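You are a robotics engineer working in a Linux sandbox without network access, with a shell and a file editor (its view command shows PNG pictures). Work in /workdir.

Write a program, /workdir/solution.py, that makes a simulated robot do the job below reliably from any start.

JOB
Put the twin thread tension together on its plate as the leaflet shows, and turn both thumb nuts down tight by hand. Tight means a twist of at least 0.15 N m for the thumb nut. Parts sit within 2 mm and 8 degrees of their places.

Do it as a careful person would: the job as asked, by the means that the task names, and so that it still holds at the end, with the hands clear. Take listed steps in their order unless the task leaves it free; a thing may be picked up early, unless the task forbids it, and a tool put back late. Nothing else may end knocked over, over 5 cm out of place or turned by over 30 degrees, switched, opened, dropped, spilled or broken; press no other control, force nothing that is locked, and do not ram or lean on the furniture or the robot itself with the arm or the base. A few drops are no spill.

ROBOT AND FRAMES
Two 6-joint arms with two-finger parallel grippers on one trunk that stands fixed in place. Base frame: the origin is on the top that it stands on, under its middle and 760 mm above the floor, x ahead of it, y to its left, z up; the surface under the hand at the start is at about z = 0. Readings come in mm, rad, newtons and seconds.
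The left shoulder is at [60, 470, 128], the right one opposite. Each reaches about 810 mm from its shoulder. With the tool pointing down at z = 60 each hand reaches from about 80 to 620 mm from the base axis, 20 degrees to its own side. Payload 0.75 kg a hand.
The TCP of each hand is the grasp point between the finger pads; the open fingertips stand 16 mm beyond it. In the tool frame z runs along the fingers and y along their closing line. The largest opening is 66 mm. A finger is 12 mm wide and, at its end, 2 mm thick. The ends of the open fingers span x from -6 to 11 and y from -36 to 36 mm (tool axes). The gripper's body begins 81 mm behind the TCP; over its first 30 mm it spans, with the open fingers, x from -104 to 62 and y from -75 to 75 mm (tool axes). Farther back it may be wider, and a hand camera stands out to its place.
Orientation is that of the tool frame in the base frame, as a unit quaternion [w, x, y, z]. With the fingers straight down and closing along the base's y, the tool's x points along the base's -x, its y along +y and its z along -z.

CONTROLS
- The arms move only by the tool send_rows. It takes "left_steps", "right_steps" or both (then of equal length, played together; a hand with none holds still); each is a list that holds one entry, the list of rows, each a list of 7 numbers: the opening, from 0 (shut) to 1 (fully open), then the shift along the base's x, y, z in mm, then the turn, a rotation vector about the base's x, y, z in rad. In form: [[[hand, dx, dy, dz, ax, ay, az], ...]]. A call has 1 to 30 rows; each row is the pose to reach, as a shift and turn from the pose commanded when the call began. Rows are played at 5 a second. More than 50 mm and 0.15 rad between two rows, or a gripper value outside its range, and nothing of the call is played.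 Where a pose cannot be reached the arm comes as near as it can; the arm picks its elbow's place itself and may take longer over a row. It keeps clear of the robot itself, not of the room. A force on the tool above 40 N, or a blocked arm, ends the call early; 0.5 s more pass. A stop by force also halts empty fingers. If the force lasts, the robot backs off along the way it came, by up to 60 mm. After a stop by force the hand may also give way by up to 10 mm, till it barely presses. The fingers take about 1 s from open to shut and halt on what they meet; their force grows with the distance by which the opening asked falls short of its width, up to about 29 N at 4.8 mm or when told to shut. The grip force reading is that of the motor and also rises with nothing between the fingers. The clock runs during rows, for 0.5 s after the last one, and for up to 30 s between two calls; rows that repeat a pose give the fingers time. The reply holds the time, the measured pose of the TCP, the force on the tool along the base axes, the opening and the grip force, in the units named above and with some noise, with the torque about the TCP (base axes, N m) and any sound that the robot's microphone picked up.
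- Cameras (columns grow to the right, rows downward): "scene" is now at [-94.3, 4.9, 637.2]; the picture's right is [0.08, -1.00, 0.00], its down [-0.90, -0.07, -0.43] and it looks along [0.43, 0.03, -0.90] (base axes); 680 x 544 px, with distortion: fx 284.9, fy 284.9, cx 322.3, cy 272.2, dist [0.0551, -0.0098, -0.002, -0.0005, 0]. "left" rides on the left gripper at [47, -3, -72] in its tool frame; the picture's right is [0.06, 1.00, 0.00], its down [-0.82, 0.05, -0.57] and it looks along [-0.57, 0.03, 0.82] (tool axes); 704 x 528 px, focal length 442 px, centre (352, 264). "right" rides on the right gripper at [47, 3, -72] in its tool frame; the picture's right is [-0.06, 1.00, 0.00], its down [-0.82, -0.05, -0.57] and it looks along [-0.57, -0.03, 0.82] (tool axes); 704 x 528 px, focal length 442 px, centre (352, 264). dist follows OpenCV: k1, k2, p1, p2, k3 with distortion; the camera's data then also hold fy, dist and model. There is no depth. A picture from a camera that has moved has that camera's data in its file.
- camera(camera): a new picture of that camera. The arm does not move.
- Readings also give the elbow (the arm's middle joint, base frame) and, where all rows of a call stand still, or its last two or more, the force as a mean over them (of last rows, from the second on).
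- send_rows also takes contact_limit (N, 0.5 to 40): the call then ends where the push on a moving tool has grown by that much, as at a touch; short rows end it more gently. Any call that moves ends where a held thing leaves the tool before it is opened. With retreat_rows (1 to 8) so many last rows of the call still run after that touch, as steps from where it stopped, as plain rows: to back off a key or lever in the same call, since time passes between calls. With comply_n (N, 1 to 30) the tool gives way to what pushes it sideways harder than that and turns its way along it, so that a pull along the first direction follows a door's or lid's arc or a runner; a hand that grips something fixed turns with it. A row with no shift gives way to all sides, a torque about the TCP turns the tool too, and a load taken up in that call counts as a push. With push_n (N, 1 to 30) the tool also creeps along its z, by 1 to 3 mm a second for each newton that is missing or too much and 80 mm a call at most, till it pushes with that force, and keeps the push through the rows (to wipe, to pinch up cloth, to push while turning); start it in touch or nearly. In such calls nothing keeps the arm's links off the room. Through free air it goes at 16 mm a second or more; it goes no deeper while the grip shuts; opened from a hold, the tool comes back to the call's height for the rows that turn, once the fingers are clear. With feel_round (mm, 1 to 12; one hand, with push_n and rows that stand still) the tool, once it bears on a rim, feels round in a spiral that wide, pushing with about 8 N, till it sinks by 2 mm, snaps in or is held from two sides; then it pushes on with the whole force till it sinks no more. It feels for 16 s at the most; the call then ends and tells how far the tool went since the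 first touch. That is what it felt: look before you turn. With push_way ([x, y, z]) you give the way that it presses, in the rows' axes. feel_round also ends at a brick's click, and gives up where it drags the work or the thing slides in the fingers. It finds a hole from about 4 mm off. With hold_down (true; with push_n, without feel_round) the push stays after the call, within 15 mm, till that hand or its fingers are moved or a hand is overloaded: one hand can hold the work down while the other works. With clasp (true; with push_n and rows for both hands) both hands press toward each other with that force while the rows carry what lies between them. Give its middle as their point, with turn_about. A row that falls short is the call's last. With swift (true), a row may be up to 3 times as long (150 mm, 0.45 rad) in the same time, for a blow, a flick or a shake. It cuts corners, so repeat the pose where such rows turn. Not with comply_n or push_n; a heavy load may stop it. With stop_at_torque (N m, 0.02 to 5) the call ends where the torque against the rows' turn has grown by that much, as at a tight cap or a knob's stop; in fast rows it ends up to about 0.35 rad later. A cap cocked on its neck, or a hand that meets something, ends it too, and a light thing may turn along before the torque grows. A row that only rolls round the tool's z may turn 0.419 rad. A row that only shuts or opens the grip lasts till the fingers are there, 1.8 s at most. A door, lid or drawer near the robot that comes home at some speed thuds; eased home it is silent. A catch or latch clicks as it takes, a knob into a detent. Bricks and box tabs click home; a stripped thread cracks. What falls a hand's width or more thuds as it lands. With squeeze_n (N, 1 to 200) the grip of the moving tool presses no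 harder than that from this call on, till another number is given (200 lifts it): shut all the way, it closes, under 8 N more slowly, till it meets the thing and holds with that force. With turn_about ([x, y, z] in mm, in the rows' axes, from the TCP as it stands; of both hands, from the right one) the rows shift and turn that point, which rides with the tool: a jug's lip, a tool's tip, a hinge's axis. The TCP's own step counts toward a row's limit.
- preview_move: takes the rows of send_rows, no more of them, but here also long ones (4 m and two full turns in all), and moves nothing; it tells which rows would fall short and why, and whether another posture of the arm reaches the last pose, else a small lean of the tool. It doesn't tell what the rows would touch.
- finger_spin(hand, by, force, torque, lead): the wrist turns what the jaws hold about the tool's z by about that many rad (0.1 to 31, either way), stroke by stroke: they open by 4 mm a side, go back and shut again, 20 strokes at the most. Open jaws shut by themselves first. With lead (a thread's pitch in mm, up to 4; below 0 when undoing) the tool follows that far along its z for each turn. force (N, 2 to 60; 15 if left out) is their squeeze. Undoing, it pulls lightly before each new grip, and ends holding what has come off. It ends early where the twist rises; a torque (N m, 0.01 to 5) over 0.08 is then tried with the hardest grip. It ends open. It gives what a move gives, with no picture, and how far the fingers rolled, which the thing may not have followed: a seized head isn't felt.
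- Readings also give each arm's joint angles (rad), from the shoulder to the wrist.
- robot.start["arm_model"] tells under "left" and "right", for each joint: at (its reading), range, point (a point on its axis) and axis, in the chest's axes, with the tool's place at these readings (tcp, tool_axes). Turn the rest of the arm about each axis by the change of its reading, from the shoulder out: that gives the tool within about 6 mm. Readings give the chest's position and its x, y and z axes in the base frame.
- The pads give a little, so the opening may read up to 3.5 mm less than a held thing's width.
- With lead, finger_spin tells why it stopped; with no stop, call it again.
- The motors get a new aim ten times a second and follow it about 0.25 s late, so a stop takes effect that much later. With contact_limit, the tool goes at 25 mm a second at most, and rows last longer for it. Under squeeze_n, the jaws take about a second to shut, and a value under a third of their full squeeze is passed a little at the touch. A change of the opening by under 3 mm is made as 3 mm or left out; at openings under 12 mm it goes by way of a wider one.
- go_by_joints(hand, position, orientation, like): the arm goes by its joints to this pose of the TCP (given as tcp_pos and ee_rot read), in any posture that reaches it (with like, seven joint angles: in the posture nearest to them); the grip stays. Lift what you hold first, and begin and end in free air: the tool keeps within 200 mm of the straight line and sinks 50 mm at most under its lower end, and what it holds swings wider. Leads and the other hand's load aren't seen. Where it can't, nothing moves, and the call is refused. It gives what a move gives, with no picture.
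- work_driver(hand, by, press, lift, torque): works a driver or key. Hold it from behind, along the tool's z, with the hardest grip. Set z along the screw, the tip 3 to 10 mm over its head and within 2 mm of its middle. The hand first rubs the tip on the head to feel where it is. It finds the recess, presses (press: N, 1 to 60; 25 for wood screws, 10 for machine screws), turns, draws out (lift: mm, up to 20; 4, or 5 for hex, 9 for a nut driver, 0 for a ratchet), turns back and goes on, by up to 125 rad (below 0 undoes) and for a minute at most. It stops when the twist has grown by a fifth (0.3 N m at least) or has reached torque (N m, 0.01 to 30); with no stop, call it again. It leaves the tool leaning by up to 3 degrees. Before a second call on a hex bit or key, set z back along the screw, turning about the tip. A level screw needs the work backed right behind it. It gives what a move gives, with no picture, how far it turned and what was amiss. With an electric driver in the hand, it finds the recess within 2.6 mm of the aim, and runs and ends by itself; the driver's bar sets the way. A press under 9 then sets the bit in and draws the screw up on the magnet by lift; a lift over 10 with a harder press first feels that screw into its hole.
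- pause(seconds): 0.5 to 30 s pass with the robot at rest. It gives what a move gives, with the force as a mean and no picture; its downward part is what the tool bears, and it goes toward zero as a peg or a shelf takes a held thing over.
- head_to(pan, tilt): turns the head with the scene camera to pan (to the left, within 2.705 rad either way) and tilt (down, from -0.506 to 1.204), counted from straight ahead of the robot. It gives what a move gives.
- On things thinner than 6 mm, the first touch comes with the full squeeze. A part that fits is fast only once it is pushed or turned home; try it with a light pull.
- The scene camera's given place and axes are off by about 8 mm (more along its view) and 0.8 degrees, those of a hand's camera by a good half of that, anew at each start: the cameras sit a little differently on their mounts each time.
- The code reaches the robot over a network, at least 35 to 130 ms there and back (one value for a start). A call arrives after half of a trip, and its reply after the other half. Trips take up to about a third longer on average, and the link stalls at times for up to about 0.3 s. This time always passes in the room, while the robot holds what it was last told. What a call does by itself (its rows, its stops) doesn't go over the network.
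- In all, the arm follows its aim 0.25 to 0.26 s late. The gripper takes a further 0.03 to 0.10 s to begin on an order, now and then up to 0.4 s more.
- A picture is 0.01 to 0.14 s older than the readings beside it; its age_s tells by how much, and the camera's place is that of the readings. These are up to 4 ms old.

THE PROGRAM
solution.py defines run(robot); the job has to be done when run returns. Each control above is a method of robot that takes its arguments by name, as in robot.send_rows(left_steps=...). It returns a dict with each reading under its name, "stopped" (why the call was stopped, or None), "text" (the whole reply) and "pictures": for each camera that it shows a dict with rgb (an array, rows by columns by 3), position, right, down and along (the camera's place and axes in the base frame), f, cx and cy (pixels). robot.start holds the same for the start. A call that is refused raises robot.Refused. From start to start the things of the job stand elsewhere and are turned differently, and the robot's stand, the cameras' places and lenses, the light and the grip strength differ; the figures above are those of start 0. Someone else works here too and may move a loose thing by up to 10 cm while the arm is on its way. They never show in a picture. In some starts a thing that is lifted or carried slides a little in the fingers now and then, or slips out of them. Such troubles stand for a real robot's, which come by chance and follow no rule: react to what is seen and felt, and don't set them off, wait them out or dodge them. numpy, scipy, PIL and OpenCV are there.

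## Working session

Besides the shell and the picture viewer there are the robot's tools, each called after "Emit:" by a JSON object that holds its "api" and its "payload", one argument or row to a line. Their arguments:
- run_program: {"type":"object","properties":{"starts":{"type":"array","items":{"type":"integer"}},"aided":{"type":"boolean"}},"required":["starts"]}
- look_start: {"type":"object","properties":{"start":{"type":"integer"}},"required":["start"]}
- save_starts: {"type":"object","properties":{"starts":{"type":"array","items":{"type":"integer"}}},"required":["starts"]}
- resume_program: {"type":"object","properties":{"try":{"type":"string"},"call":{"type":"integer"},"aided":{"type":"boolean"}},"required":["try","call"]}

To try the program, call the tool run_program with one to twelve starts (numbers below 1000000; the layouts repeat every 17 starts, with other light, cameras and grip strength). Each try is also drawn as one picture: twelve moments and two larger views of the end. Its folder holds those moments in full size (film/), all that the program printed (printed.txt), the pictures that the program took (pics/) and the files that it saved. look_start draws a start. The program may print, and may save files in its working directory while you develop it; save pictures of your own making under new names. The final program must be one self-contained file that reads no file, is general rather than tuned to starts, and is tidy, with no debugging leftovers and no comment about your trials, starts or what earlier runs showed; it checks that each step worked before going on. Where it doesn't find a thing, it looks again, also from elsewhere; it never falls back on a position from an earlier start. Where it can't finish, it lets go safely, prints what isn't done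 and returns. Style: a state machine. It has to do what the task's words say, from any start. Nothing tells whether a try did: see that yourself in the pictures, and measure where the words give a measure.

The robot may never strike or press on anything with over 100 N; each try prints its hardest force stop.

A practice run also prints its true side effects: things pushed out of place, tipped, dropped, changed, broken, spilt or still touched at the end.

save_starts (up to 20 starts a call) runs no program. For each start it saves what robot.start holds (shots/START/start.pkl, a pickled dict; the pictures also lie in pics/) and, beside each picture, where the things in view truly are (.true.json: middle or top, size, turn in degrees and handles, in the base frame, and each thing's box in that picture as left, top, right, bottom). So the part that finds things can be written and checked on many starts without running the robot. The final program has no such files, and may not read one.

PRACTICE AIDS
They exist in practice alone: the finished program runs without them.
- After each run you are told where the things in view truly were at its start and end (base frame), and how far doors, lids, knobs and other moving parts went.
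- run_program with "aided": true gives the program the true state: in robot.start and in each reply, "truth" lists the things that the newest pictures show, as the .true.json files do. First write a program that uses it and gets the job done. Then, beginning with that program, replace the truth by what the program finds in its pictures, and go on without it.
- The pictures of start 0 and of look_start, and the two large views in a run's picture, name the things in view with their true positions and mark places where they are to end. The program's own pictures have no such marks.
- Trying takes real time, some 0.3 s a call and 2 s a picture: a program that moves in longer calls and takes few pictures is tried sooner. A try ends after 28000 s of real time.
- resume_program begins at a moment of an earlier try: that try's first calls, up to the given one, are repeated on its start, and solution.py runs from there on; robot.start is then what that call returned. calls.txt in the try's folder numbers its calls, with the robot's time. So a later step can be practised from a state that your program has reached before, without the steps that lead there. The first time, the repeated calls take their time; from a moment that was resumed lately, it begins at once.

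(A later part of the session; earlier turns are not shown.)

Emit:
{"api": "run_program", "payload": {
  "starts": [0,8],
  "aided": true
}}

```text
start 0: the program crashed; ended at 170 s after 113 calls; force stops 1, the hardest at 40 N; side effects: tension nut0 is still touched; picture: runs/009_start0/film.png
truly, at the start (base frame, mm): felt pad middle [163.0, 237.0, 24.0], turned -92.0 degrees; tension disc middle [165.0, 307.0, 24.0], turned -92.0 degrees; tension disc middle [233.0, 235.0, 24.0], turned -92.0 degrees; tension spring middle [235.0, 305.0, 33.0], turned -92.0 degrees; felt pad middle [263.0, -183.0, 24.0], turned -76.0 degrees; tension disc middle [178.0, -133.0, 24.0], turned -76.0 degrees; tension disc middle [246.0, -115.0, 24.0], turned -76.0 degrees; tension spring middle [195.0, -200.0, 33.0], turned -76.0 degrees; thumb nut middle [133.0, 111.0, 8.0], turned 0.0 degrees; thumb nut middle [153.0, -292.0, 8.0], turned 61.0 degrees; leaflet middle [457.0, 20.0, 133.0], turned -99.0 degrees; peg board middle [220.0, -158.0, 14.0], turned -76.0 degrees; peg board middle [199.0, 271.0, 14.0], turned -92.0 degrees
truly, at the end (base frame, mm): felt pad middle [163.0, 237.0, 24.0], turned -92.0 degrees; tension disc middle [164.0, 307.0, 24.0], turned -92.0 degrees; tension disc middle [232.0, 236.0, 24.0], turned -92.0 degrees; tension spring middle [230.0, 67.0, 57.0], turned 168.0 degrees; felt pad middle [263.0, -183.0, 24.0], turned -76.0 degrees; tension disc middle [178.0, -133.0, 24.0], turned -76.0 degrees; tension disc middle [246.0, -115.0, 24.0], turned -76.0 degrees; tension spring middle [195.0, -200.0, 33.0], turned -76.0 degrees; thumb nut middle [230.0, 66.0, 93.0], turned 157.0 degrees; thumb nut middle [153.0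, -292.0, 8.0], turned 61.0 degrees; peg board middle [198.0, 271.0, 14.0], turned -92.0 degrees; leaflet middle [457.0, 20.0, 133.0], turned -99.0 degrees; peg board middle [220.0, -158.0, 14.0], turned -76.0 degrees; large red heel lift middle [187.0, -630.0, 23.0], turned -90.0 degrees; leaflet middle [399.0, -640.0, 133.0], turned -90.0 degrees; large brown heel lift middle [185.0, -720.0, 23.0], turned -90.0 degrees
 -4.62] tool [ -1.55  -0.32 -21.29]
   #106 finger_spin {'hand': 'left', 'by': 31, 'lead': 1.0, 'torque': 0.25} -> fingers rolled: 0.0 | strokes: 0 | stopped: the jaws are shut, and hold nothing
at [225.86  70.66  65.27] [ 1.17  0.42  1.54  0.04  1.26 -1.83] 22.1 [ 1.  -4.9  3.7]
   #107 fit 0.57/77 at [225.38  35.24  -0.95] moved [ 0.15 -0.46  1.27] tilt [ 0.91 -0.64]
   #107 fit 0.85/23 at [225.92  70.65  83.  ] moved [-1.99  0.35  1.19] tilt [ 1.15 -0.48]
NUT [-2.02  0.29 -4.84] tool [ -1.8    0.11 -22.58]
   #108 finger_spin {'hand': 'left', 'by': 31, 'lead': 1.0, 'torque': 0.25} -> fingers rolled: 0.0 | strokes: 0 | stopped: the jaws are shut, and hold nothing
at [225.86  70.65  65.26] [ 1.17  0.41  1.54  0.04  1.25 -1.83] 22.1 [ 2.8 -6.6  4.8]
   #109 fit 0.57/77 at [225.36  35.21  -0.88] moved [-0.02 -0.03  0.07] tilt [ 0.91 -0.6 ]
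   #109 fit 0.79/23 at [225.92  70.67  83.04] moved [-1.98  0.34  1.18] tilt [ 1.13 -0.47]
NUT [-2.01  0.28 -4.85] tool [ -1.77   0.09 -22.63]
   #110 l n=0 want [0 0 0 0 0 0] err [ 0 -2  5 -2  2  2] mm [-0.29  2.   -0.63] at [225.6  72.7  64.6] F [ 2.  -2.5  7.2] w 58.6 0.1
   #111 l n=5 want [  0 -53 -90   0 144   0] err [ 0 14  4  0 -2 -4] mm [-0.08  0.8  -6.97] at [225.5  73.5 107.7] F [ 2.1 -1.6 -6.1] w 59.7 0.1
   #113 stops so far: 1, the hardest at 40 N | stopped in row 6 (left hand): the force on the tool passed its limit at 40 N (the readings are from after the stop); the commanded pose is now the measured one
Traceback (most recent call last):
  File "solution.py", line 763, in run
    try: _run(Spy(robot))
         ~~~~^^^^^^^^^^^^
  File "solution.py", line 710, in run
    a.move(park(a))
    ~~~~~~^^^^^^^^^
  File "solution.py", line 550, in move
    self.play(path, **options)
    ~~~~~~~~~^^^^^^^^^^^^^^^^^
  File "solution.py", line 734, in play
    if len(path) > 28 - rest: return _play(self, path, rest, **o)
                                     ~~~~~^^^^^^^^^^^^^^^^^^^^^^^
  File "solution.py", line 535, in play
    raise Trouble(f'the {self.name} arm was stopped: {self.reply["stopped"]}')
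<run_path>.Trouble: the left arm was stopped: stopped in row 6 (left hand): the force on the tool passed its limit at 40 N (the readings are from after the stop); the commanded pose is now the measured one

start 8: the program ran to its end; ended at 322 s after 239 calls; force stops 0; side effects: none; picture: runs/009_start8/film.png
truly, at the start (base frame, mm): felt pad middle [235.0, 109.0, 24.0], turned -73.0 degrees; tension disc middle [215.0, 176.0, 24.0], turned -73.0 degrees; tension disc middle [302.0, 130.0, 24.0], turned -73.0 degrees; tension spring middle [282.0, 197.0, 33.0], turned -73.0 degrees; felt pad middle [295.0, -336.0, 24.0], turned -86.0 degrees; tension disc middle [220.0, -271.0, 24.0], turned -86.0 degrees; tension disc middle [290.0, -266.0, 24.0], turned -86.0 degrees; tension spring middle [225.0, -340.0, 33.0], turned -86.0 degrees; thumb nut middle [220.0, 267.0, 8.0], turned 21.0 degrees; thumb nut middle [50.0, -341.0, 8.0], turned 36.0 degrees; leaflet middle [475.0, -107.0, 133.0], turned -84.0 degrees; peg board middle [259.0, 153.0, 14.0], turned -73.0 degrees; peg board middle [257.0, -303.0, 14.0], turned -86.0 degrees
truly, at the end (base frame, mm): felt pad middle [236.0, 109.0, 24.0], turned -73.0 degrees; tension disc middle [215.0, 176.0, 24.0], turned -73.0 degrees; tension disc middle [302.0, 129.0, 24.0], turned -73.0 degrees; tension spring middle [279.0, -34.0, 57.0], turned -3.0 degrees; felt pad middle [294.0, -337.0, 24.0], turned -86.0 degrees; tension disc middle [219.0, -271.0, 24.0], turned -86.0 degrees; tension disc middle [289.0, -267.0, 24.0], turned -86.0 degrees; tension spring middle [280.0, -106.0, 57.0], turned -157.0 degrees; thumb nut middle [280.0, -34.0, 93.0], turned -73.0 degrees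; thumb nut middle [50.0, -341.0, 8.0], turned 36.0 degrees; peg board middle [256.0, -304.0, 14.0], turned -86.0 degrees; peg board middle [259.0, 153.0, 14.0], turned -73.0 degrees; leaflet middle [475.0, -107.0, 133.0], turned -84.0 degrees; large red heel lift middle [237.0, -730.0, 23.0], turned -90.0 degrees
6  0.34]
   #227 fit 0.28/9 at [ 287.06 -104.87   82.03] moved [ 6.38  6.24 -2.19] tilt [-0.14  0.35]
NUT [ 6.13  6.5  -8.17] tool [-18.71 135.92  78.02]
   #228 finger_spin {'hand': 'right', 'by': 6, 'lead': 1.0, 'torque': 0.25} -> fingers rolled: 0.0 | strokes: 0 | stopped: the jaws are shut, and hold nothing
at [266.98  26.01 167.3 ] [1.15 0.73 0.65 0.11 1.77 1.16] 0.0 [ -6.1 -13.5  -4.3]
   #229 fit 0.72/203 at [282.21 -75.68   1.59] moved [-0.08 -0.05 -0.02] tilt [-0.17  0.33]
   #229 fit 0.26/9 at [ 286.99 -104.87   82.05] moved [ 6.42  6.3  -2.14] tilt [-0.14  0.35]
NUT [ 6.16  6.56 -8.12] tool [-18.61 136.08  77.94]
   #230 finger_spin {'hand': 'right', 'by': 31, 'lead': 1.0, 'torque': 0.25} -> fingers rolled: 0.0 | strokes: 0 | stopped: the jaws are shut, and hold nothing
at [267.08  26.11 167.19] [1.15 0.73 0.65 0.11 1.77 1.16] 0.0 [ -5.3 -11.9  -2.8]
   #231 fit 0.71/201 at [282.27 -75.63   1.57] moved [ 0.06  0.04 -0.02] tilt [-0.16  0.34]
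   #231 fit 0.37/10 at [ 287.05 -104.84   82.02] moved [ 6.4   6.28 -2.16] tilt [-0.14  0.36]
NUT [ 6.15  6.54 -8.14] tool [-18.59 136.12  77.87]
   #232 finger_spin {'hand': 'right', 'by': 31, 'lead': 1.0, 'torque': 0.25} -> fingers rolled: 0.0 | strokes: 0 | stopped: the jaws are shut, and hold nothing
at [267.08  26.21 166.99] [1.15 0.73 0.65 0.11 1.77 1.16] 0.0 [-4.9 -8.5 -2.1]
   #233 fit 0.71/199 at [282.28 -75.5    1.54] moved [ 0.01  0.14 -0.03] tilt [-0.19  0.27]
   #233 fit 0.30/9 at [ 287.03 -104.67   81.99] moved [ 6.41  6.4  -2.11] tilt [-0.18  0.29]
NUT [ 6.16  6.65 -8.1 ] tool [-18.53 136.28  77.59]
   #234 finger_spin {'hand': 'right', 'by': 31, 'lead': 1.0, 'torque': 0.25} -> fingers rolled: 0.0 | strokes: 0 | stopped: the jaws are shut, and hold nothing
at [267.08  26.21 166.79] [1.15 0.73 0.65 0.11 1.77 1.16] 0.0 [-3.6 -7.7 -1.8]
   #235 fit 0.70/200 at [282.29 -75.48   1.55] moved [0.02 0.02 0.01] tilt [-0.21  0.28]
   #235 fit 0.26/8 at [ 287.11 -104.76   81.89] moved [ 6.52  6.29 -2.23] tilt [-0.19  0.3 ]
NUT [ 6.26  6.55 -8.22] tool [-18.5  136.24  77.39]
   #236 r n=0 want [0 0 0 0 0 0] err [ 0 -1  2  0 -1  0] mm [-0.1 -0.  -0.2] at [267.   26.2 166.6] F [0.2 1.3 0.4] w 59.4 0.1
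   #237 r n=5 want [ -1 -74 -33   3  -3  -1] err [ 0 25 -4  2  6  2] mm [  0.14   1.51 -12.19] at [267.1  27.7 204.4] F [-0.1  0.6 -7.2] w 59.4 0.1
   #239 r n=17 want [ -587 -1251  1565   -87  -242  -603] err [-26 -32 -47  23  55 -23] mm [-3.42 -2.37 19.92] at [ 216.6 -372.4  219.9] F [6.5 5.5 4. ] w 59.4 0.1
```

```bash
cd /workdir; ls; ls dev runs; cat dev/build.sh; wc -l dev/*.py; cat dev/e7.py
```

```text
dev
pics
runs
shots
solution.py
start0
dev:
build.sh
calib.py
common.py
e1.py
e2.py
e3.py
e4.py
e5.py
e6.py
e7.py
kin.py
mont.py
p1_geom.py
p2_edges.py
p3_models.py
p4_scene.py
p5_arm.py
p9_debug.py
plot.py
runs.py
show.py
viz.py
xlib.py

runs:
002_start3
003_start0
004_start0
005_start0
006_start0
006_start13
006_start5
006_start7
007_start0
008_start0
008_start13
008_start5
008_start7
009_start0
009_start8
#!/bin/bash
cd /workdir/dev; cat p1_geom.py p2_edges.py p3_models.py p4_scene.py p5_arm.py "$@" > ../solution.py; python -c "import ast;ast.parse(open('/workdir/solution.py').read())"
   31 dev/calib.py
    6 dev/common.py
   20 dev/e1.py
   23 dev/e2.py
   24 dev/e3.py
   30 dev/e4.py
   85 dev/e5.py
   53 dev/e6.py
   97 dev/e7.py
   25 dev/kin.py
   20 dev/mont.py
   52 dev/p1_geom.py
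  219 dev/p2_edges.py
   92 dev/p3_models.py
   68 dev/p4_scene.py
  182 dev/p5_arm.py
   56 dev/p9_debug.py
   25 dev/plot.py
   13 dev/runs.py
   16 dev/show.py
   13 dev/viz.py
   65 dev/xlib.py
 1215 total


def lifted(pose, height):
    return frame(Z * height) @ pose


def run(robot):
    arms = [Arm(robot, 'left', 1), Arm(robot, 'right', -1)]
    park = lambda a: fingers_down(np.array([220, a.side * 370, 200.]))
    for a in arms:
        a.move(park(a)); a.calibrate()
    top = TopView(robot.camera(camera='scene')['pictures']['scene'])
    plate0, boards, nuts = top.plate(), sorted(top.boards(), key=lambda b: -b[1, 3]), sorted(top.nuts()[:2], key=lambda n: -n[1])
    for a, board, nut in zip(arms, boards, nuts):
        foot = stud_foot(a.side); tip = foot + (STUD_TIP - SLAB_TOP) * Z
        a.move(fingers_down(carry(plate0, foot * [1, 0.6, 0]) + [-25, 0, 175]))
        plate = a.learn(a.measure(a.look(), plate_outline, plate0, (20, 0.08), (0, 0, 150), 130).pose)
        shift = (plate - plate0)[:3, 3] * [1, 1, 0]
        stack = []
        for kind in (SPRING, NUT):
            print('=====', a.name, kind.name); TAG[0] = kind.name + ' board'
            outline = lambda e: part_outline(kind, e)
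            yaw = -a.side * 1.2
            if kind is NUT:
                yaw = a.side * 1.2 if abs(nut[1]) > 250 else a.side * 1.6
                a.opening = 66
                a.move(fingers_down(nut + shift + 125 * Z, yaw, (-30, 0, 0)))
                for y in np.arange(-3, 3.1, 0.75):
                    g = fingers_down(nut + shift + 18 * Z, y); h = a.pose
                    robot.preview_move(**{a.name + '_steps': [[[0.7, *(g[:3, 3] - h[:3, 3]), *turn_of(g[:3, :3] @ h[:3, :3].T)]]]})
                part = a.measure(a.look(), outline, frame(nut + shift), (15, 0.005), reach=100).pose
                pinch = np.array([0, 0, FINGERTIP + 4.])
            else:
                a.move(fingers_down(board[:3, 3] + shift + 170 * Z, yaw, (-45, 0, 0)))
                shot = a.look()
                board = a.measure(shot, board_outline, frame(shift) @ board, (15, 0.06), (0, 0, 150), 130).pose
                parts = []
                for peg in PEGS:
                    best, k = max(((a.measure(shot, lambda e: part_outline(k, e), board @ frame(peg), (1.5, 0.005)), k) for k in (PAD, DISC, SPRING)), key=lambda f: f[0].share)
                    if best.share > 0.65: parts.append((k, peg))
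                board = a.learn(a.measure(shot, lambda e: board_outline(e, parts), board, (5, 0.03)).pose)
                part = board @ frame([p for k, p in parts if k is kind][0])
                pinch = np.array([PINCH_X, 0, FINGERTIP - 2.5])
            a.opening = 2 * kind.radius + 16; TAG[0] = kind.name + ' peg'
            grasp = lambda: fingers_down(part[:3, 3], yaw, pinch)
            a.move(lifted(grasp(), kind.height + 45), lifted(grasp(), kind.height + 18))
            part = a.measure(a.look(), outline, part, (5, 0.005), reach=30).pose
            a.settle(lifted(grasp(), 4), pinch, 2, 3, 4)
            part = a.measure(a.look(), outline, part, (3, 0.005)).pose
            print('settled', a.settle(grasp(), pinch, 0.7, 2.5, 2))
            a.set_fingers(0, squeeze_n=200); TAG[0] = kind.name + ' held'
            grip = inverse(a.pose) @ a.measure(a.look(), outline, part, (2, 0.03), kind.height * Z).pose
            print('grip', grip[:3, 3], grip[:2, 2] * 57.3)
            a.move(lifted(a.pose, 20), step=5)
            over = fingers_down(carry(plate, tip) + 28 * Z, 0, grip[:3, 3])
            a.move(lifted(a.pose, over[2, 3] - a.pose[2, 3]), over)
            slack = (5, 0.02)
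            def see():
                nonlocal grip, plate, slack
                shot = a.look(); TAG[0] = kind.name + ' held'
                part = a.measure(shot, outline, a.pose @ grip, (2, 0.08 if kind is not NUT else 0.02), kind.height * Z).pose
                grip = inverse(a.pose) @ part
                shot.block(carry(inverse(a.mount) @ grip, part_hull(kind))); TAG[0] = 'plate'
                plate = a.measure(shot, lambda e: plate_outline(e, stack), plate, slack, tip).pose; slack = (1.5, 0.006)
                off = carry(inverse(plate), part[:3, 3]) - tip
                print('OFFSET', off, 'grip', grip[:3, 3], grip[:2, 2] * 57.3, 'tilt', (inverse(plate) @ part)[:2, 2] * 57.3)
                return off
            def goal(where):
                g = fingers_down(np.zeros(3)); g = frame(axes=turn_onto((g @ grip)[:3, 2], plate[:3, 2])) @ g
                return frame(carry(plate, where) - carry(g, grip[:3, 3])) @ g
            wrong = np.array([2.3 * a.side, 0, 0]) if kind is SPRING else np.zeros(3)
            see(); a.settle(goal(tip + 7 * Z + wrong), grip[:3, 3], 1.5, 2, 4)
            see(); a.settle(goal(tip + 3.5 * Z + wrong), grip[:3, 3], 0.5, 1.5, 3)
            for k in range(5):
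                a.nudge([SHOULDER], [2], [-3], grip[:3, 3]); off = see()
                if off[2] < -3 and kind is SPRING: break
            if kind is SPRING:
                for k in range(6):
                    if off[2] < -3: break
                    a.nudge([BASE, WRIST], [0, 1], -off[:2], grip[:3, 3]); off = see()
                seat = foot + Z * sum(k.height for k, _ in stack)
                a.move(frame(carry(plate, seat + 9 * Z) - carry(a.pose, grip[:3, 3])) @ a.pose, step=4); see()
                a.set_fingers(2 * kind.radius + 14)
                a.move(lifted(a.pose, 75), step=12); TAG[0] = kind.name + ' seated'
                stack.append((kind, seat))
                shot = a.look()
                plate = a.measure(shot, lambda e: plate_outline(e, stack), plate, (3, 0.015), tip).pose
                print('SEATED', carry(inverse(plate), a.measure(shot, outline, plate @ frame(seat), (2, 0.01)).pose[:3, 3]) - seat)
            else:
                for by in (3, 6, 31, 31, 31):
                    a.note(robot.finger_spin(hand=a.name, by=by, lead=1.0, torque=0.25)); a.slack = np.zeros(6)
                    print('at', a.pose[:3, 3], a.angles, a.width, a.force)
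                    shot = a.look(); TAG[0] = 'nut on'
                    plate = a.measure(shot, lambda e: plate_outline(e, stack), plate, (3, 0.015), tip).pose
                    print('NUT', carry(inverse(plate), a.measure(shot, outline, plate @ frame(tip - 6 * Z), (4, 0.01)).pose[:3, 3]) - tip, 'tool', carry(inverse(plate), a.pose[:3, 3]) - tip)
                a.set_fingers(60); a.move(lifted(a.pose, 50), step=12); a.look()
        a.move(park(a))
```

```bash
cd /workdir; cat dev/p1_geom.py dev/p2_edges.py
```

```text
import math
from collections import namedtuple

import cv2
import numpy as np
from scipy.spatial.transform import Rotation

X, Y, Z = np.eye(3)


def unit(v):
    return v / np.maximum(np.linalg.norm(v, axis=-1, keepdims=True), 1e-9)


def turn(vector):
    return cv2.Rodrigues(np.asarray(vector, float))[0]


def turn_of(matrix):
    return Rotation.from_matrix(matrix).as_rotvec()


def turn_onto(a, b):
    """The least rotation that takes direction a to direction b."""
    a, b = unit(a), unit(b)
    axis = np.cross(a, b)
    return turn(unit(axis) * math.atan2(np.linalg.norm(axis), a @ b))


def frame(position=(0, 0, 0), axes=None):
    pose = np.eye(4)
    pose[:3, 3] = position
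    if axes is not None:
        pose[:3, :3] = axes
    return pose


def inverse(pose):
    return frame(-pose[:3, :3].T @ pose[:3, 3], pose[:3, :3].T)


def carry(pose, points):
    return np.asarray(points, float) @ pose[:3, :3].T + pose[:3, 3]


def swing(axes, pivot):
    """The motion that turns by these axes about a point."""
    return frame(pivot - axes @ pivot, axes)


def wrap(angle, period=2 * math.pi):
    return (angle + period / 2) % period - period / 2


# ---------------------------------------------------------------- outlines
# An outline is an array with a row for each edge point: place (3), tangent (3, anticlockwise as
# the eye sees it), the radius of the rounding, and the tint (3) by which inside exceeds outside.

def edge_points(points, tangents, tint, radius=0.0):
    rows = np.zeros((len(points), 10))
    rows[:, :3], rows[:, 3:6], rows[:, 6], rows[:, 7:] = points, tangents, radius, tint
    return rows


def edge_line(a, b, tint, radius=0.0, step=2.0):
    a, b = np.array(a, float), np.array(b, float)
    count = max(1, int(np.linalg.norm(b - a) / step))
    share = (np.arange(count) + 0.5) / count
    return edge_points(a + share[:, None] * (b - a), unit(b - a), tint, radius)


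def edge_circle(centre, radius, tint, count=48):
    angle = np.arange(count) * 2 * math.pi / count
    out = np.stack([np.cos(angle), np.sin(angle), 0 * angle], axis=1)
    return edge_points(centre + radius * out, np.cross(Z, out), tint)


def faces_eye(rows, eye, slope=0.0):
    """How squarely the wall under each level edge point faces the eye."""
    wall = unit(np.cross(rows[:, 3:6], Z) + slope * Z)
    return np.sum(wall * unit(eye - rows[:, :3]), axis=1)


def edge_cone(foot, low, high, height, eye, tint, count=48):
    """The silhouette of an upright cone or cylinder with the radii low and high."""
    foot, slope = np.array(foot, float), (low - high) / height
    bottom = edge_circle(foot, low, tint, count)
    top = edge_circle(foot + height * Z, high, tint, count)
    rows = [bottom[faces_eye(bottom, eye, slope) > 0.02], top[faces_eye(top, eye, slope) < -0.02]]
    reach = eye - foot
    graze = (low - slope * reach[2]) / max(math.hypot(reach[0], reach[1]), 1e-6)
    if abs(graze) < 0.97 and height > 6:
        for side in (1, -1):
            angle = math.atan2(reach[1], reach[0]) + side * math.acos(graze)
            out = np.array([math.cos(angle), math.sin(angle), 0])
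            ends = [foot + low * out, foot + high * out + height * Z]
            rows.append(edge_line(*ends[::side], tint, step=1.5))
    return np.vstack(rows)


def edge_slab(half, corner, bottom, top, eye, tint, bevel=0.0, step=2.5):
    """The silhouette of a level slab with rounded corners."""
    a, b = half[0] - corner, half[1] - corner
    hubs = np.array([[a, b, 0], [-a, b, 0], [-a, -b, 0], [a, -b, 0]])
    arc = edge_circle(np.zeros(3), corner - bevel, tint, 4 * max(1, round(corner / 1.6)))
    rows = []
    for k, quarter in enumerate(np.split(arc, 4)):
        quarter[:, :3] += hubs[k]
        out = (corner - bevel) * (turn(Z * k * math.pi / 2) @ Y)
        rows += [quarter, edge_line(hubs[k] + out, hubs[(k + 1) % 4] + out, tint, step=step)]
    rows = np.vstack(rows)
    rows[:, 2], rows[:, 6] = top - bevel, bevel
    rows[faces_eye(rows, eye) > 0, 2] = bottom + bevel
    return rows


def at_height(points, eye, height):
    """Where the lines of sight through these points cross a level plane."""
    share = (height - eye[2]) / (points[:, 2] - eye[2])
    return eye + share[:, None] * (points - eye)


def behind_post(points, eye, foot, radius, height):
    """Which points an upright cylinder hides."""
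    hidden = np.zeros(len(points), bool)
    for level in foot[2] + np.linspace(0, height, 2 + int(height / 3)):
        near = np.linalg.norm(at_height(points, eye, level)[:, :2] - foot[:2], axis=1) < radius
        hidden |= near & (points[:, 2] < level + 0.5)
    return hidden


# ---------------------------------------------------------------- fitting outlines to pictures

FAINT_EDGE = 3.0
Fit = namedtuple('Fit', 'pose share score')


class Shot:
    """A picture from a hand camera, in which the poses of known outlines are measured."""

    def __init__(self, picture):
        self.rgb = picture['rgb'].astype(np.float32)
        self.f = picture['f']
        self.centre = np.array([picture['cx'], picture['cy']]) - 0.5
        axes = np.array([picture['right'], picture['down'], picture['along']], float).T
        self.read = frame(picture['position'], turn(turn_of(axes)))
        self.blocked = np.zeros(self.rgb.shape[:2], np.uint8)
        self.gain = 200 / max(np.percentile(self.rgb[::4, ::4, 1], 85), 40)

    def pixels(self, points):
        return self.f * points[..., :2] / np.maximum(points[..., 2:], 1) + self.centre

    def rays(self, pixels):
        flat = (np.asarray(pixels, float) - self.centre) / self.f
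        return unit(np.concatenate([flat, np.ones_like(flat[..., :1])], axis=-1))

    def block(self, points, margin=5):
        """Leaves out the region that the hull of these points covers."""
        hull = cv2.convexHull(np.clip(self.pixels(points), -4000, 4000).astype(np.int32))
        cv2.fillConvexPoly(self.blocked, hull, 1)
        cv2.polylines(self.blocked, [hull], True, 1, 2 * margin)

    def clear(self, pixels, border=3):
        height, width = self.blocked.shape
        u, v = np.round(pixels[..., 0]).astype(int), np.round(pixels[..., 1]).astype(int)
        inside = (u >= border) & (u < width - border) & (v >= border) & (v < height - border)
        return inside & (self.blocked[np.clip(v, 0, height - 1), np.clip(u, 0, width - 1)] == 0)

    def colours(self, pixels):
        grid = np.asarray(pixels, np.float32).reshape(len(pixels), -1, 2)
        found = cv2.remap(self.rgb, grid, None, cv2.INTER_LINEAR, borderMode=cv2.BORDER_REPLICATE)
        return found.reshape(np.shape(pixels)[:-1] + (3,))

    def lay(self, outline, pose):
        """An outline's points in the camera's frame, their pixels, outward normals and tints."""
        rows = outline(inverse(pose)[:3, 3])
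        points = carry(pose, rows[:, :3])
        out = unit(np.cross(points, rows[:, 3:6] @ pose[:3, :3].T))
        points = points + rows[:, 6:7] * out
        return points, self.pixels(points), unit(out[:, :2]), rows[:, 7:]

    def steps(self, pixels, normals, tints, reach):
        """The offset and strength of the best edge along each normal; no tint means any."""
        along = np.arange(-reach - 1.5, reach + 1.6, 0.5)
        line = pixels[:, None] + along[:, None] * normals[:, None]
        across = normals[:, None, ::-1] * (1.2, -1.2)
        profile = sum(self.colours(line + k * across) for k in (-1, 0, 1)) * self.gain / 3
        drop = profile[:, :-4] - profile[:, 4:]
        strength = np.where(tints.any(axis=1)[:, None], np.einsum('nsc,nc->ns', drop, tints),
                            np.linalg.norm(drop, axis=2) / 1.7)
        before, here, after = strength[:, :-2], strength[:, 1:-1], strength[:, 2:]
        peaks = (here >= before) & (here > after) & self.clear(line[:, 3:-3])
        liking = np.sqrt(np.maximum(here, 0)) * peaks * np.exp(-0.7 * (along[3:-3] / reach) ** 2)
        best = np.arange(len(pixels)), liking.argmax(axis=1)
        bend = np.minimum(before[best] - 2 * here[best] + after[best], -1e-6)
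        offset = along[3:-3][best[1]] + np.clip(0.25 * (before[best] - after[best]) / bend, -0.3, 0.3)
        return offset, np.where(liking[best] > 0, here[best], 0)

    def refine(self, outline, pose, expected, slack, pivot, reaches):
        """Draws an outline from pose onto the nearest edges, held to expected by its slack."""
        stiffness = np.diag(np.repeat(slack, 3) ** -2.0)
        for reach in reaches:
            points, pixels, normals, tints = self.lay(outline, pose)
            seen = self.clear(pixels)
            if seen.sum() < 8:
                return Fit(pose, 0.0, 0.0)
            points, pixels, normals = points[seen], pixels[seen], normals[seen]
            offset, strength = self.steps(pixels, normals, tints[seen], reach)
            trust = np.clip((strength - FAINT_EDGE) / 25, 0, 1)
            flat = (pixels - self.centre) / self.f
            pull = np.column_stack([normals, -np.sum(normals * flat, axis=1)]) * self.f / points[:, 2:]
            slope = np.hstack([pull, np.cross(points - pivot, pull)])
            gone = pose @ inverse(expected)
            gone = np.concatenate([carry(gone, pivot) - pivot, turn_of(gone[:3, :3])])
            step = np.zeros(6)
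            for scale in np.geomspace(reach, max(reach / 4, 0.7), 5):
                weight = trust / (1 + ((offset - slope @ step) / scale) ** 2) ** 2
                step = np.linalg.solve(slope.T * weight @ slope + stiffness,
                                       slope.T * weight @ offset - stiffness @ gone)
            pose = frame(step[:3]) @ swing(turn(step[3:]), pivot) @ pose
        miss = np.abs(offset - slope @ step)
        score = np.sum(np.sqrt(trust) * np.exp(-miss ** 2)) - 0.2 * gone @ stiffness @ gone
        return Fit(pose, np.mean((miss < 1.2) & (strength > FAINT_EDGE + 2)), score)

    def fit(self, outline, expected, slack, pivot=(0, 0, 0), reach=0):
        """The best fit of an outline that is expected at a pose, give or take slack (mm, rad).

        With a reach (pixels), it is also sought that far from where it is expected."""
        dice = np.random.default_rng(0)

        def near(pose, shift, twist):
            return [frame(shift * a) @ swing(turn(twist * b), carry(pose, pivot)) @ pose
                    for a, b in [np.zeros((2, 3)), *dice.normal(size=(12, 2, 3))]]

        def refined(starts, reaches):
            return [self.refine(outline, start, expected, slack, carry(expected, pivot), reaches)
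                    for start in starts]

        starts = near(expected, 0.6 * slack[0], 0.6 * slack[1])
        starts = self.search(outline, starts, reach) if reach else starts
        fits = refined(starts, (12, 9, 6, 4, 2.5, 2)) + refined([expected], (3, 2.5, 2))
        best = max(fits, key=lambda fit: fit.score)
        return max(refined(near(best.pose, 0.3, 0.5 * slack[1]), (6, 4, 2.5, 2, 2)) + [best],
                   key=lambda fit: fit.score)

    def search(self, outline, poses, reach, keep=8):
        """Slides the outline at each pose over the picture; returns the best matching poses."""
        small = cv2.GaussianBlur(cv2.resize(self.rgb, None, fx=0.25, fy=0.25,
                                            interpolation=cv2.INTER_AREA), (0, 0), 0.8)
        slopes = np.stack([cv2.Sobel(small, -1, 1, 0), cv2.Sobel(small, -1, 0, 1)], axis=2)
        slopes[self.blocked[2::4, 2::4] > 0] = 0
        span = int(reach / 4)
        slopes = np.pad(slopes * self.gain / 8, ((2 * span, 2 * span),) * 2 + ((0, 0),) * 2)
        found = []
        for pose in poses:
            points, pixels, normals, tints = self.lay(outline, pose)
            score = np.zeros((2 * span + 1,) * 2, np.float32)
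            cells = np.round((pixels - 1.5) / 4).astype(int) + span
            for (u, v), normal, tint in zip(cells, normals, tints):
                patch = slopes[max(v, 0):v + 2 * span + 1, max(u, 0):u + 2 * span + 1]
                if min(u, v) < 0 or patch.shape[:2] != score.shape:
                    continue
                wanted = np.outer(-normal, tint if tint.any() else (0.33,) * 3).astype(np.float32)
                match = patch.reshape(score.shape + (6,)) @ wanted.ravel()
                match = match if tint.any() else np.abs(match)
                score += match / (np.abs(match) + 8)
            v, u = np.unravel_index(score.argmax(), score.shape)
            middle = np.median(pixels, axis=0)
            moved = turn_onto(self.rays(middle), self.rays(middle + 4 * (np.array([u, v]) - span)))
            found.append((score.max(), frame(axes=moved) @ pose))
        return [pose for _, pose in sorted(found, key=lambda item: -item[0])[:keep]]
```

```bash
cd /workdir; cat dev/p3_models.py dev/p4_scene.py
```

```text
# ---------------------------------------------------------------- the shapes of things (mm)

ANY, DARK, RED, BLUE = (0, 0, 0), (-0.33, -0.33, -0.33), (0.2, -1, 0), (-0.6, -0.5, 0.2)
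CREAM, GREEN, WOOD = (0.9, 0.3, -0.5), (-0.7, -0.2, 0), (0.7, 0, -0.9)
STEEL, CHROME = (-0.9, -0.3, 0.6), (-0.7, 0, 0.7)

SLAB_TOP, THREAD_START, STUD_TIP, STUD_RADIUS, STUD_APART = 45.8, 76.3, 88.4, 2.95, 72
PEG_SEAT, PEG_APART, HOLE_RADIUS = 22, 70, 3.5
FINGERTIP, PINCH_X, FULL_OPENING = 16, 3.4, 66

Kind = namedtuple('Kind', 'name radius height')
PAD, DISC = Kind('felt pad', 17, 4), Kind('tension disc', 15, 4)
SPRING, NUT = Kind('tension spring', 12, 22), Kind('thumb nut', 14, 15)
LEAFLET_ORDER = (PAD, DISC, DISC, SPRING, NUT)
PEGS = [np.array([x * PEG_APART / 2, y * PEG_APART / 2, PEG_SEAT]) for x in (1, -1) for y in (1, -1)]


def stud_foot(side):
    return np.array([0, side * STUD_APART / 2, SLAB_TOP])


def near_arc(centre, radius, eye, count=48):
    """The half of a level rim that is seen over its own wall."""
    rim = edge_circle(centre, radius, ANY, count)
    return rim[faces_eye(rim, eye) > 0.15]


def part_outline(kind, eye, foot=np.zeros(3)):
    """The edges of an upright part whose underside has its middle at foot."""
    top = foot + kind.height * Z
    if kind is NUT:
        return edge_cone(foot, kind.radius, kind.radius, kind.height, eye, BLUE, 64)
    if kind is PAD:
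        rims = [edge_cone(foot, kind.radius, kind.radius, kind.height, eye, RED)]
    elif kind is DISC:
        rims = [edge_circle(top - 0.9 * Z, kind.radius, ANY), near_arc(foot + 0.55 * Z, kind.radius, eye)]
    else:
        rims = [edge_circle(top, 8.05, ANY, 40), near_arc(top - 1.7 * Z, 8.05, eye, 40),
                near_arc(foot + 1.6 * Z, kind.radius, eye), near_arc(foot, kind.radius, eye)]
    return np.vstack(rims + [edge_circle(top, HOLE_RADIUS, ANY, 16)])


def part_hull(kind):
    ring = edge_circle(np.zeros(3), kind.radius, ANY, 16)[:, :3]
    return np.vstack([ring, ring * (0.8 if kind is SPRING else 1) + kind.height * Z])


def unhidden(rows, eye, parts):
    """The edge points that none of these (kind, foot) parts hides."""
    for kind, foot in parts:
        rows = rows[~behind_post(rows[:, :3], eye, foot, kind.radius + 1.5, kind.height)]
    return rows


def board_outline(eye, parts=()):
    board = unhidden(edge_slab((62, 62), 1.51, 0, 8, eye, WOOD, 1.5, 3), eye, parts)
    return np.vstack([board] + [part_outline(kind, eye, foot) for kind, foot in parts])


def plate_outline(eye, parts=()):
    face = edge_slab((33.8, 74.85), 12.25, SLAB_TOP - 4.4, SLAB_TOP, eye, CREAM)
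    below = np.abs(at_height(face[:, :3], eye, 8)[:, :2])
    face = face[(face[:, 2] > SLAB_TOP - 1) | (below < (38, 93)).all(axis=1)]
    base = edge_slab((39.7, 94.6), 1.51, 0, 8, eye, GREEN, 1.5, 3.5)
    base = base[(np.abs(at_height(base[:, :3], eye, SLAB_TOP)[:, :2]) > (36, 77)).any(axis=1)]
    rows = [face, base, edge_circle((0, 0, SLAB_TOP + 0.7), 4.5, STEEL, 20)]
    for side in (1, -1):
        foot, shank = stud_foot(side), THREAD_START - SLAB_TOP
        plain = edge_cone(foot, STUD_RADIUS, STUD_RADIUS, shank, eye, DARK, 16)
        rows += [plain[plain[:, 2] < THREAD_START - 1],
                 edge_cone(foot + shank * Z, STUD_RADIUS, STUD_RADIUS, STUD_TIP - 1.5 - THREAD_START,
                           eye, STEEL, 24)]
    return unhidden(np.vstack(rows), eye, parts)


def finger_corners(opening, side, rise=0):
    """The corners of a finger's section at this height over its tip, in the tool frame."""
    tip = np.array([[8.33, -0.05, 0], [8.33, 1.85, 0], [-1.47, 1.85, 0], [-1.47, -0.11, 0]])
    flare = np.array([[0.199, 0.103, -1], [0.199, 0.443, -1], [-0.366, 0.443, -1], [-0.366, 0.103, -1]])
    return (tip + rise * flare + (0, opening / 2, FINGERTIP)) * (1, side, 1)


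def fingers_outline(opening):
    rows = []
    for side in (1, -1):
        tip, low, high, higher = (finger_corners(opening, side, rise) for rise in (0, 1.5, 22, 50))
        end = (tip[0] + 0.12 * (tip[3] - tip[0]), tip[3] + 0.08 * (tip[0] - tip[3]))
        for ends in ((high[1], low[1]), end, (low[3], higher[3])):
            rows.append(edge_line(*ends[::side], DARK, step=0.7))
    return np.vstack(rows)


# ---------------------------------------------------------------- the table from the scene camera

class TopView:
    """The scene picture laid flat on the table, its colours taken relative to the table's."""
    CELL, FAR, NEAR, WIDE, LEVEL = 2.0, 480, -100, 600, 10

    def __init__(self, picture):
        xs, ys = np.meshgrid(np.arange(self.FAR, self.NEAR, -self.CELL),
                             np.arange(self.WIDE, -self.WIDE, -self.CELL), indexing='ij')
        self.places = np.dstack([xs, ys, np.full_like(xs, self.LEVEL)])
        self.eye = np.array(picture['position'], float)
        axes = np.array([picture['right'], picture['down'], picture['along']])
        lens = np.array([[picture['f'], 0, picture['cx'] - 0.5],
                         [0, picture.get('fy', picture['f']), picture['cy'] - 0.5], [0, 0, 1]])
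        pixels = cv2.projectPoints((self.places - self.eye).reshape(-1, 3) @ axes.T, np.zeros(3),
                                   np.zeros(3), lens, np.array(picture.get('dist', np.zeros(5))))[0]
        flat = cv2.remap(picture['rgb'], pixels.reshape(xs.shape + (2,)).astype(np.float32), None,
                         cv2.INTER_LINEAR).astype(np.float32)
        table = np.median(flat[(np.abs(xs - 200) < 140) & (np.abs(ys) < 320)], axis=0)
        self.shade = cv2.GaussianBlur(flat, (0, 0), 1) / table + 0.03
        red, green, blue = self.shade.transpose(2, 0, 1)
        self.warm = (red - blue) / (red + blue)
        self.green = (green - red) / (green + red)
        self.blue = (blue - green) / (blue + green)

    def place(self, u, v):
        return np.array([self.FAR - v * self.CELL, self.WIDE - u * self.CELL, 0])

    def plate(self):
        """The pose of the plate, known by the green foot that shows around its cream top."""
        green = np.clip(self.green, 0, 0.12).astype(np.float32)
        green *= self.shade[..., 0] > 0.2
        v, u = np.mgrid[-45:46, -65:66] * -self.CELL
        best = 0.55, None
        for yaw in np.arange(-0.5, 0.51, 0.025):
            x, y = u * math.sin(yaw) + v * math.cos(yaw), u * math.cos(yaw) - v * math.sin(yaw)
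            foot = (np.abs(x) < 41) & (np.abs(y) < 95) & ~((x > -16) & (np.abs(y) < 80))
            match = cv2.matchTemplate(green, foot.astype(np.float32), cv2.TM_CCOEFF_NORMED)
            _, score, _, (column, row) = cv2.minMaxLoc(match)
            if score > best[0]:
                best = score, frame(self.place(column + 65, row + 45), turn(Z * yaw))
        return best[1]

    def boards(self):
        """The poses of the square wooden peg boards."""
        wood = cv2.morphologyEx((self.warm > 0.16).astype(np.uint8), cv2.MORPH_OPEN, np.ones((3, 3)))
        found = []
        for contour in cv2.findContours(wood, cv2.RETR_EXTERNAL, cv2.CHAIN_APPROX_SIMPLE)[0]:
            (u, v), sides, angle = cv2.minAreaRect(contour)
            if 108 < min(sides) * self.CELL and max(sides) * self.CELL < 150:
                yaw = wrap(-math.radians(angle), math.pi / 2)
                found.append(frame(self.place(u, v), turn(Z * yaw)))
        return found

    def spots(self, layer, radius, least):
        """Where a round patch of this radius stands out in the layer, best first."""
        reach = np.hypot(*np.mgrid[-16:17, -16:17]) * self.CELL
        core, ring = reach < 0.8 * radius, np.abs(reach - radius - 9) < 3
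        kernel = (core / core.sum() - ring / ring.sum()).astype(np.float32)
        score = cv2.filter2D(layer.astype(np.float32), -1, kernel)
        peaks = np.argwhere((score > least) & (score == cv2.dilate(score, np.ones((13, 13)))))
        return [self.place(u, v) for v, u in sorted(peaks, key=lambda at: -score[tuple(at)])]

    def nuts(self):
        dark = np.clip((0.75 - self.shade[..., 0]) * 4, 0, 1) * (self.shade[..., 2] > 0.27)
        return self.spots(np.clip(self.blue / 0.1, 0, 1) * dark, 14, 0.5)
```

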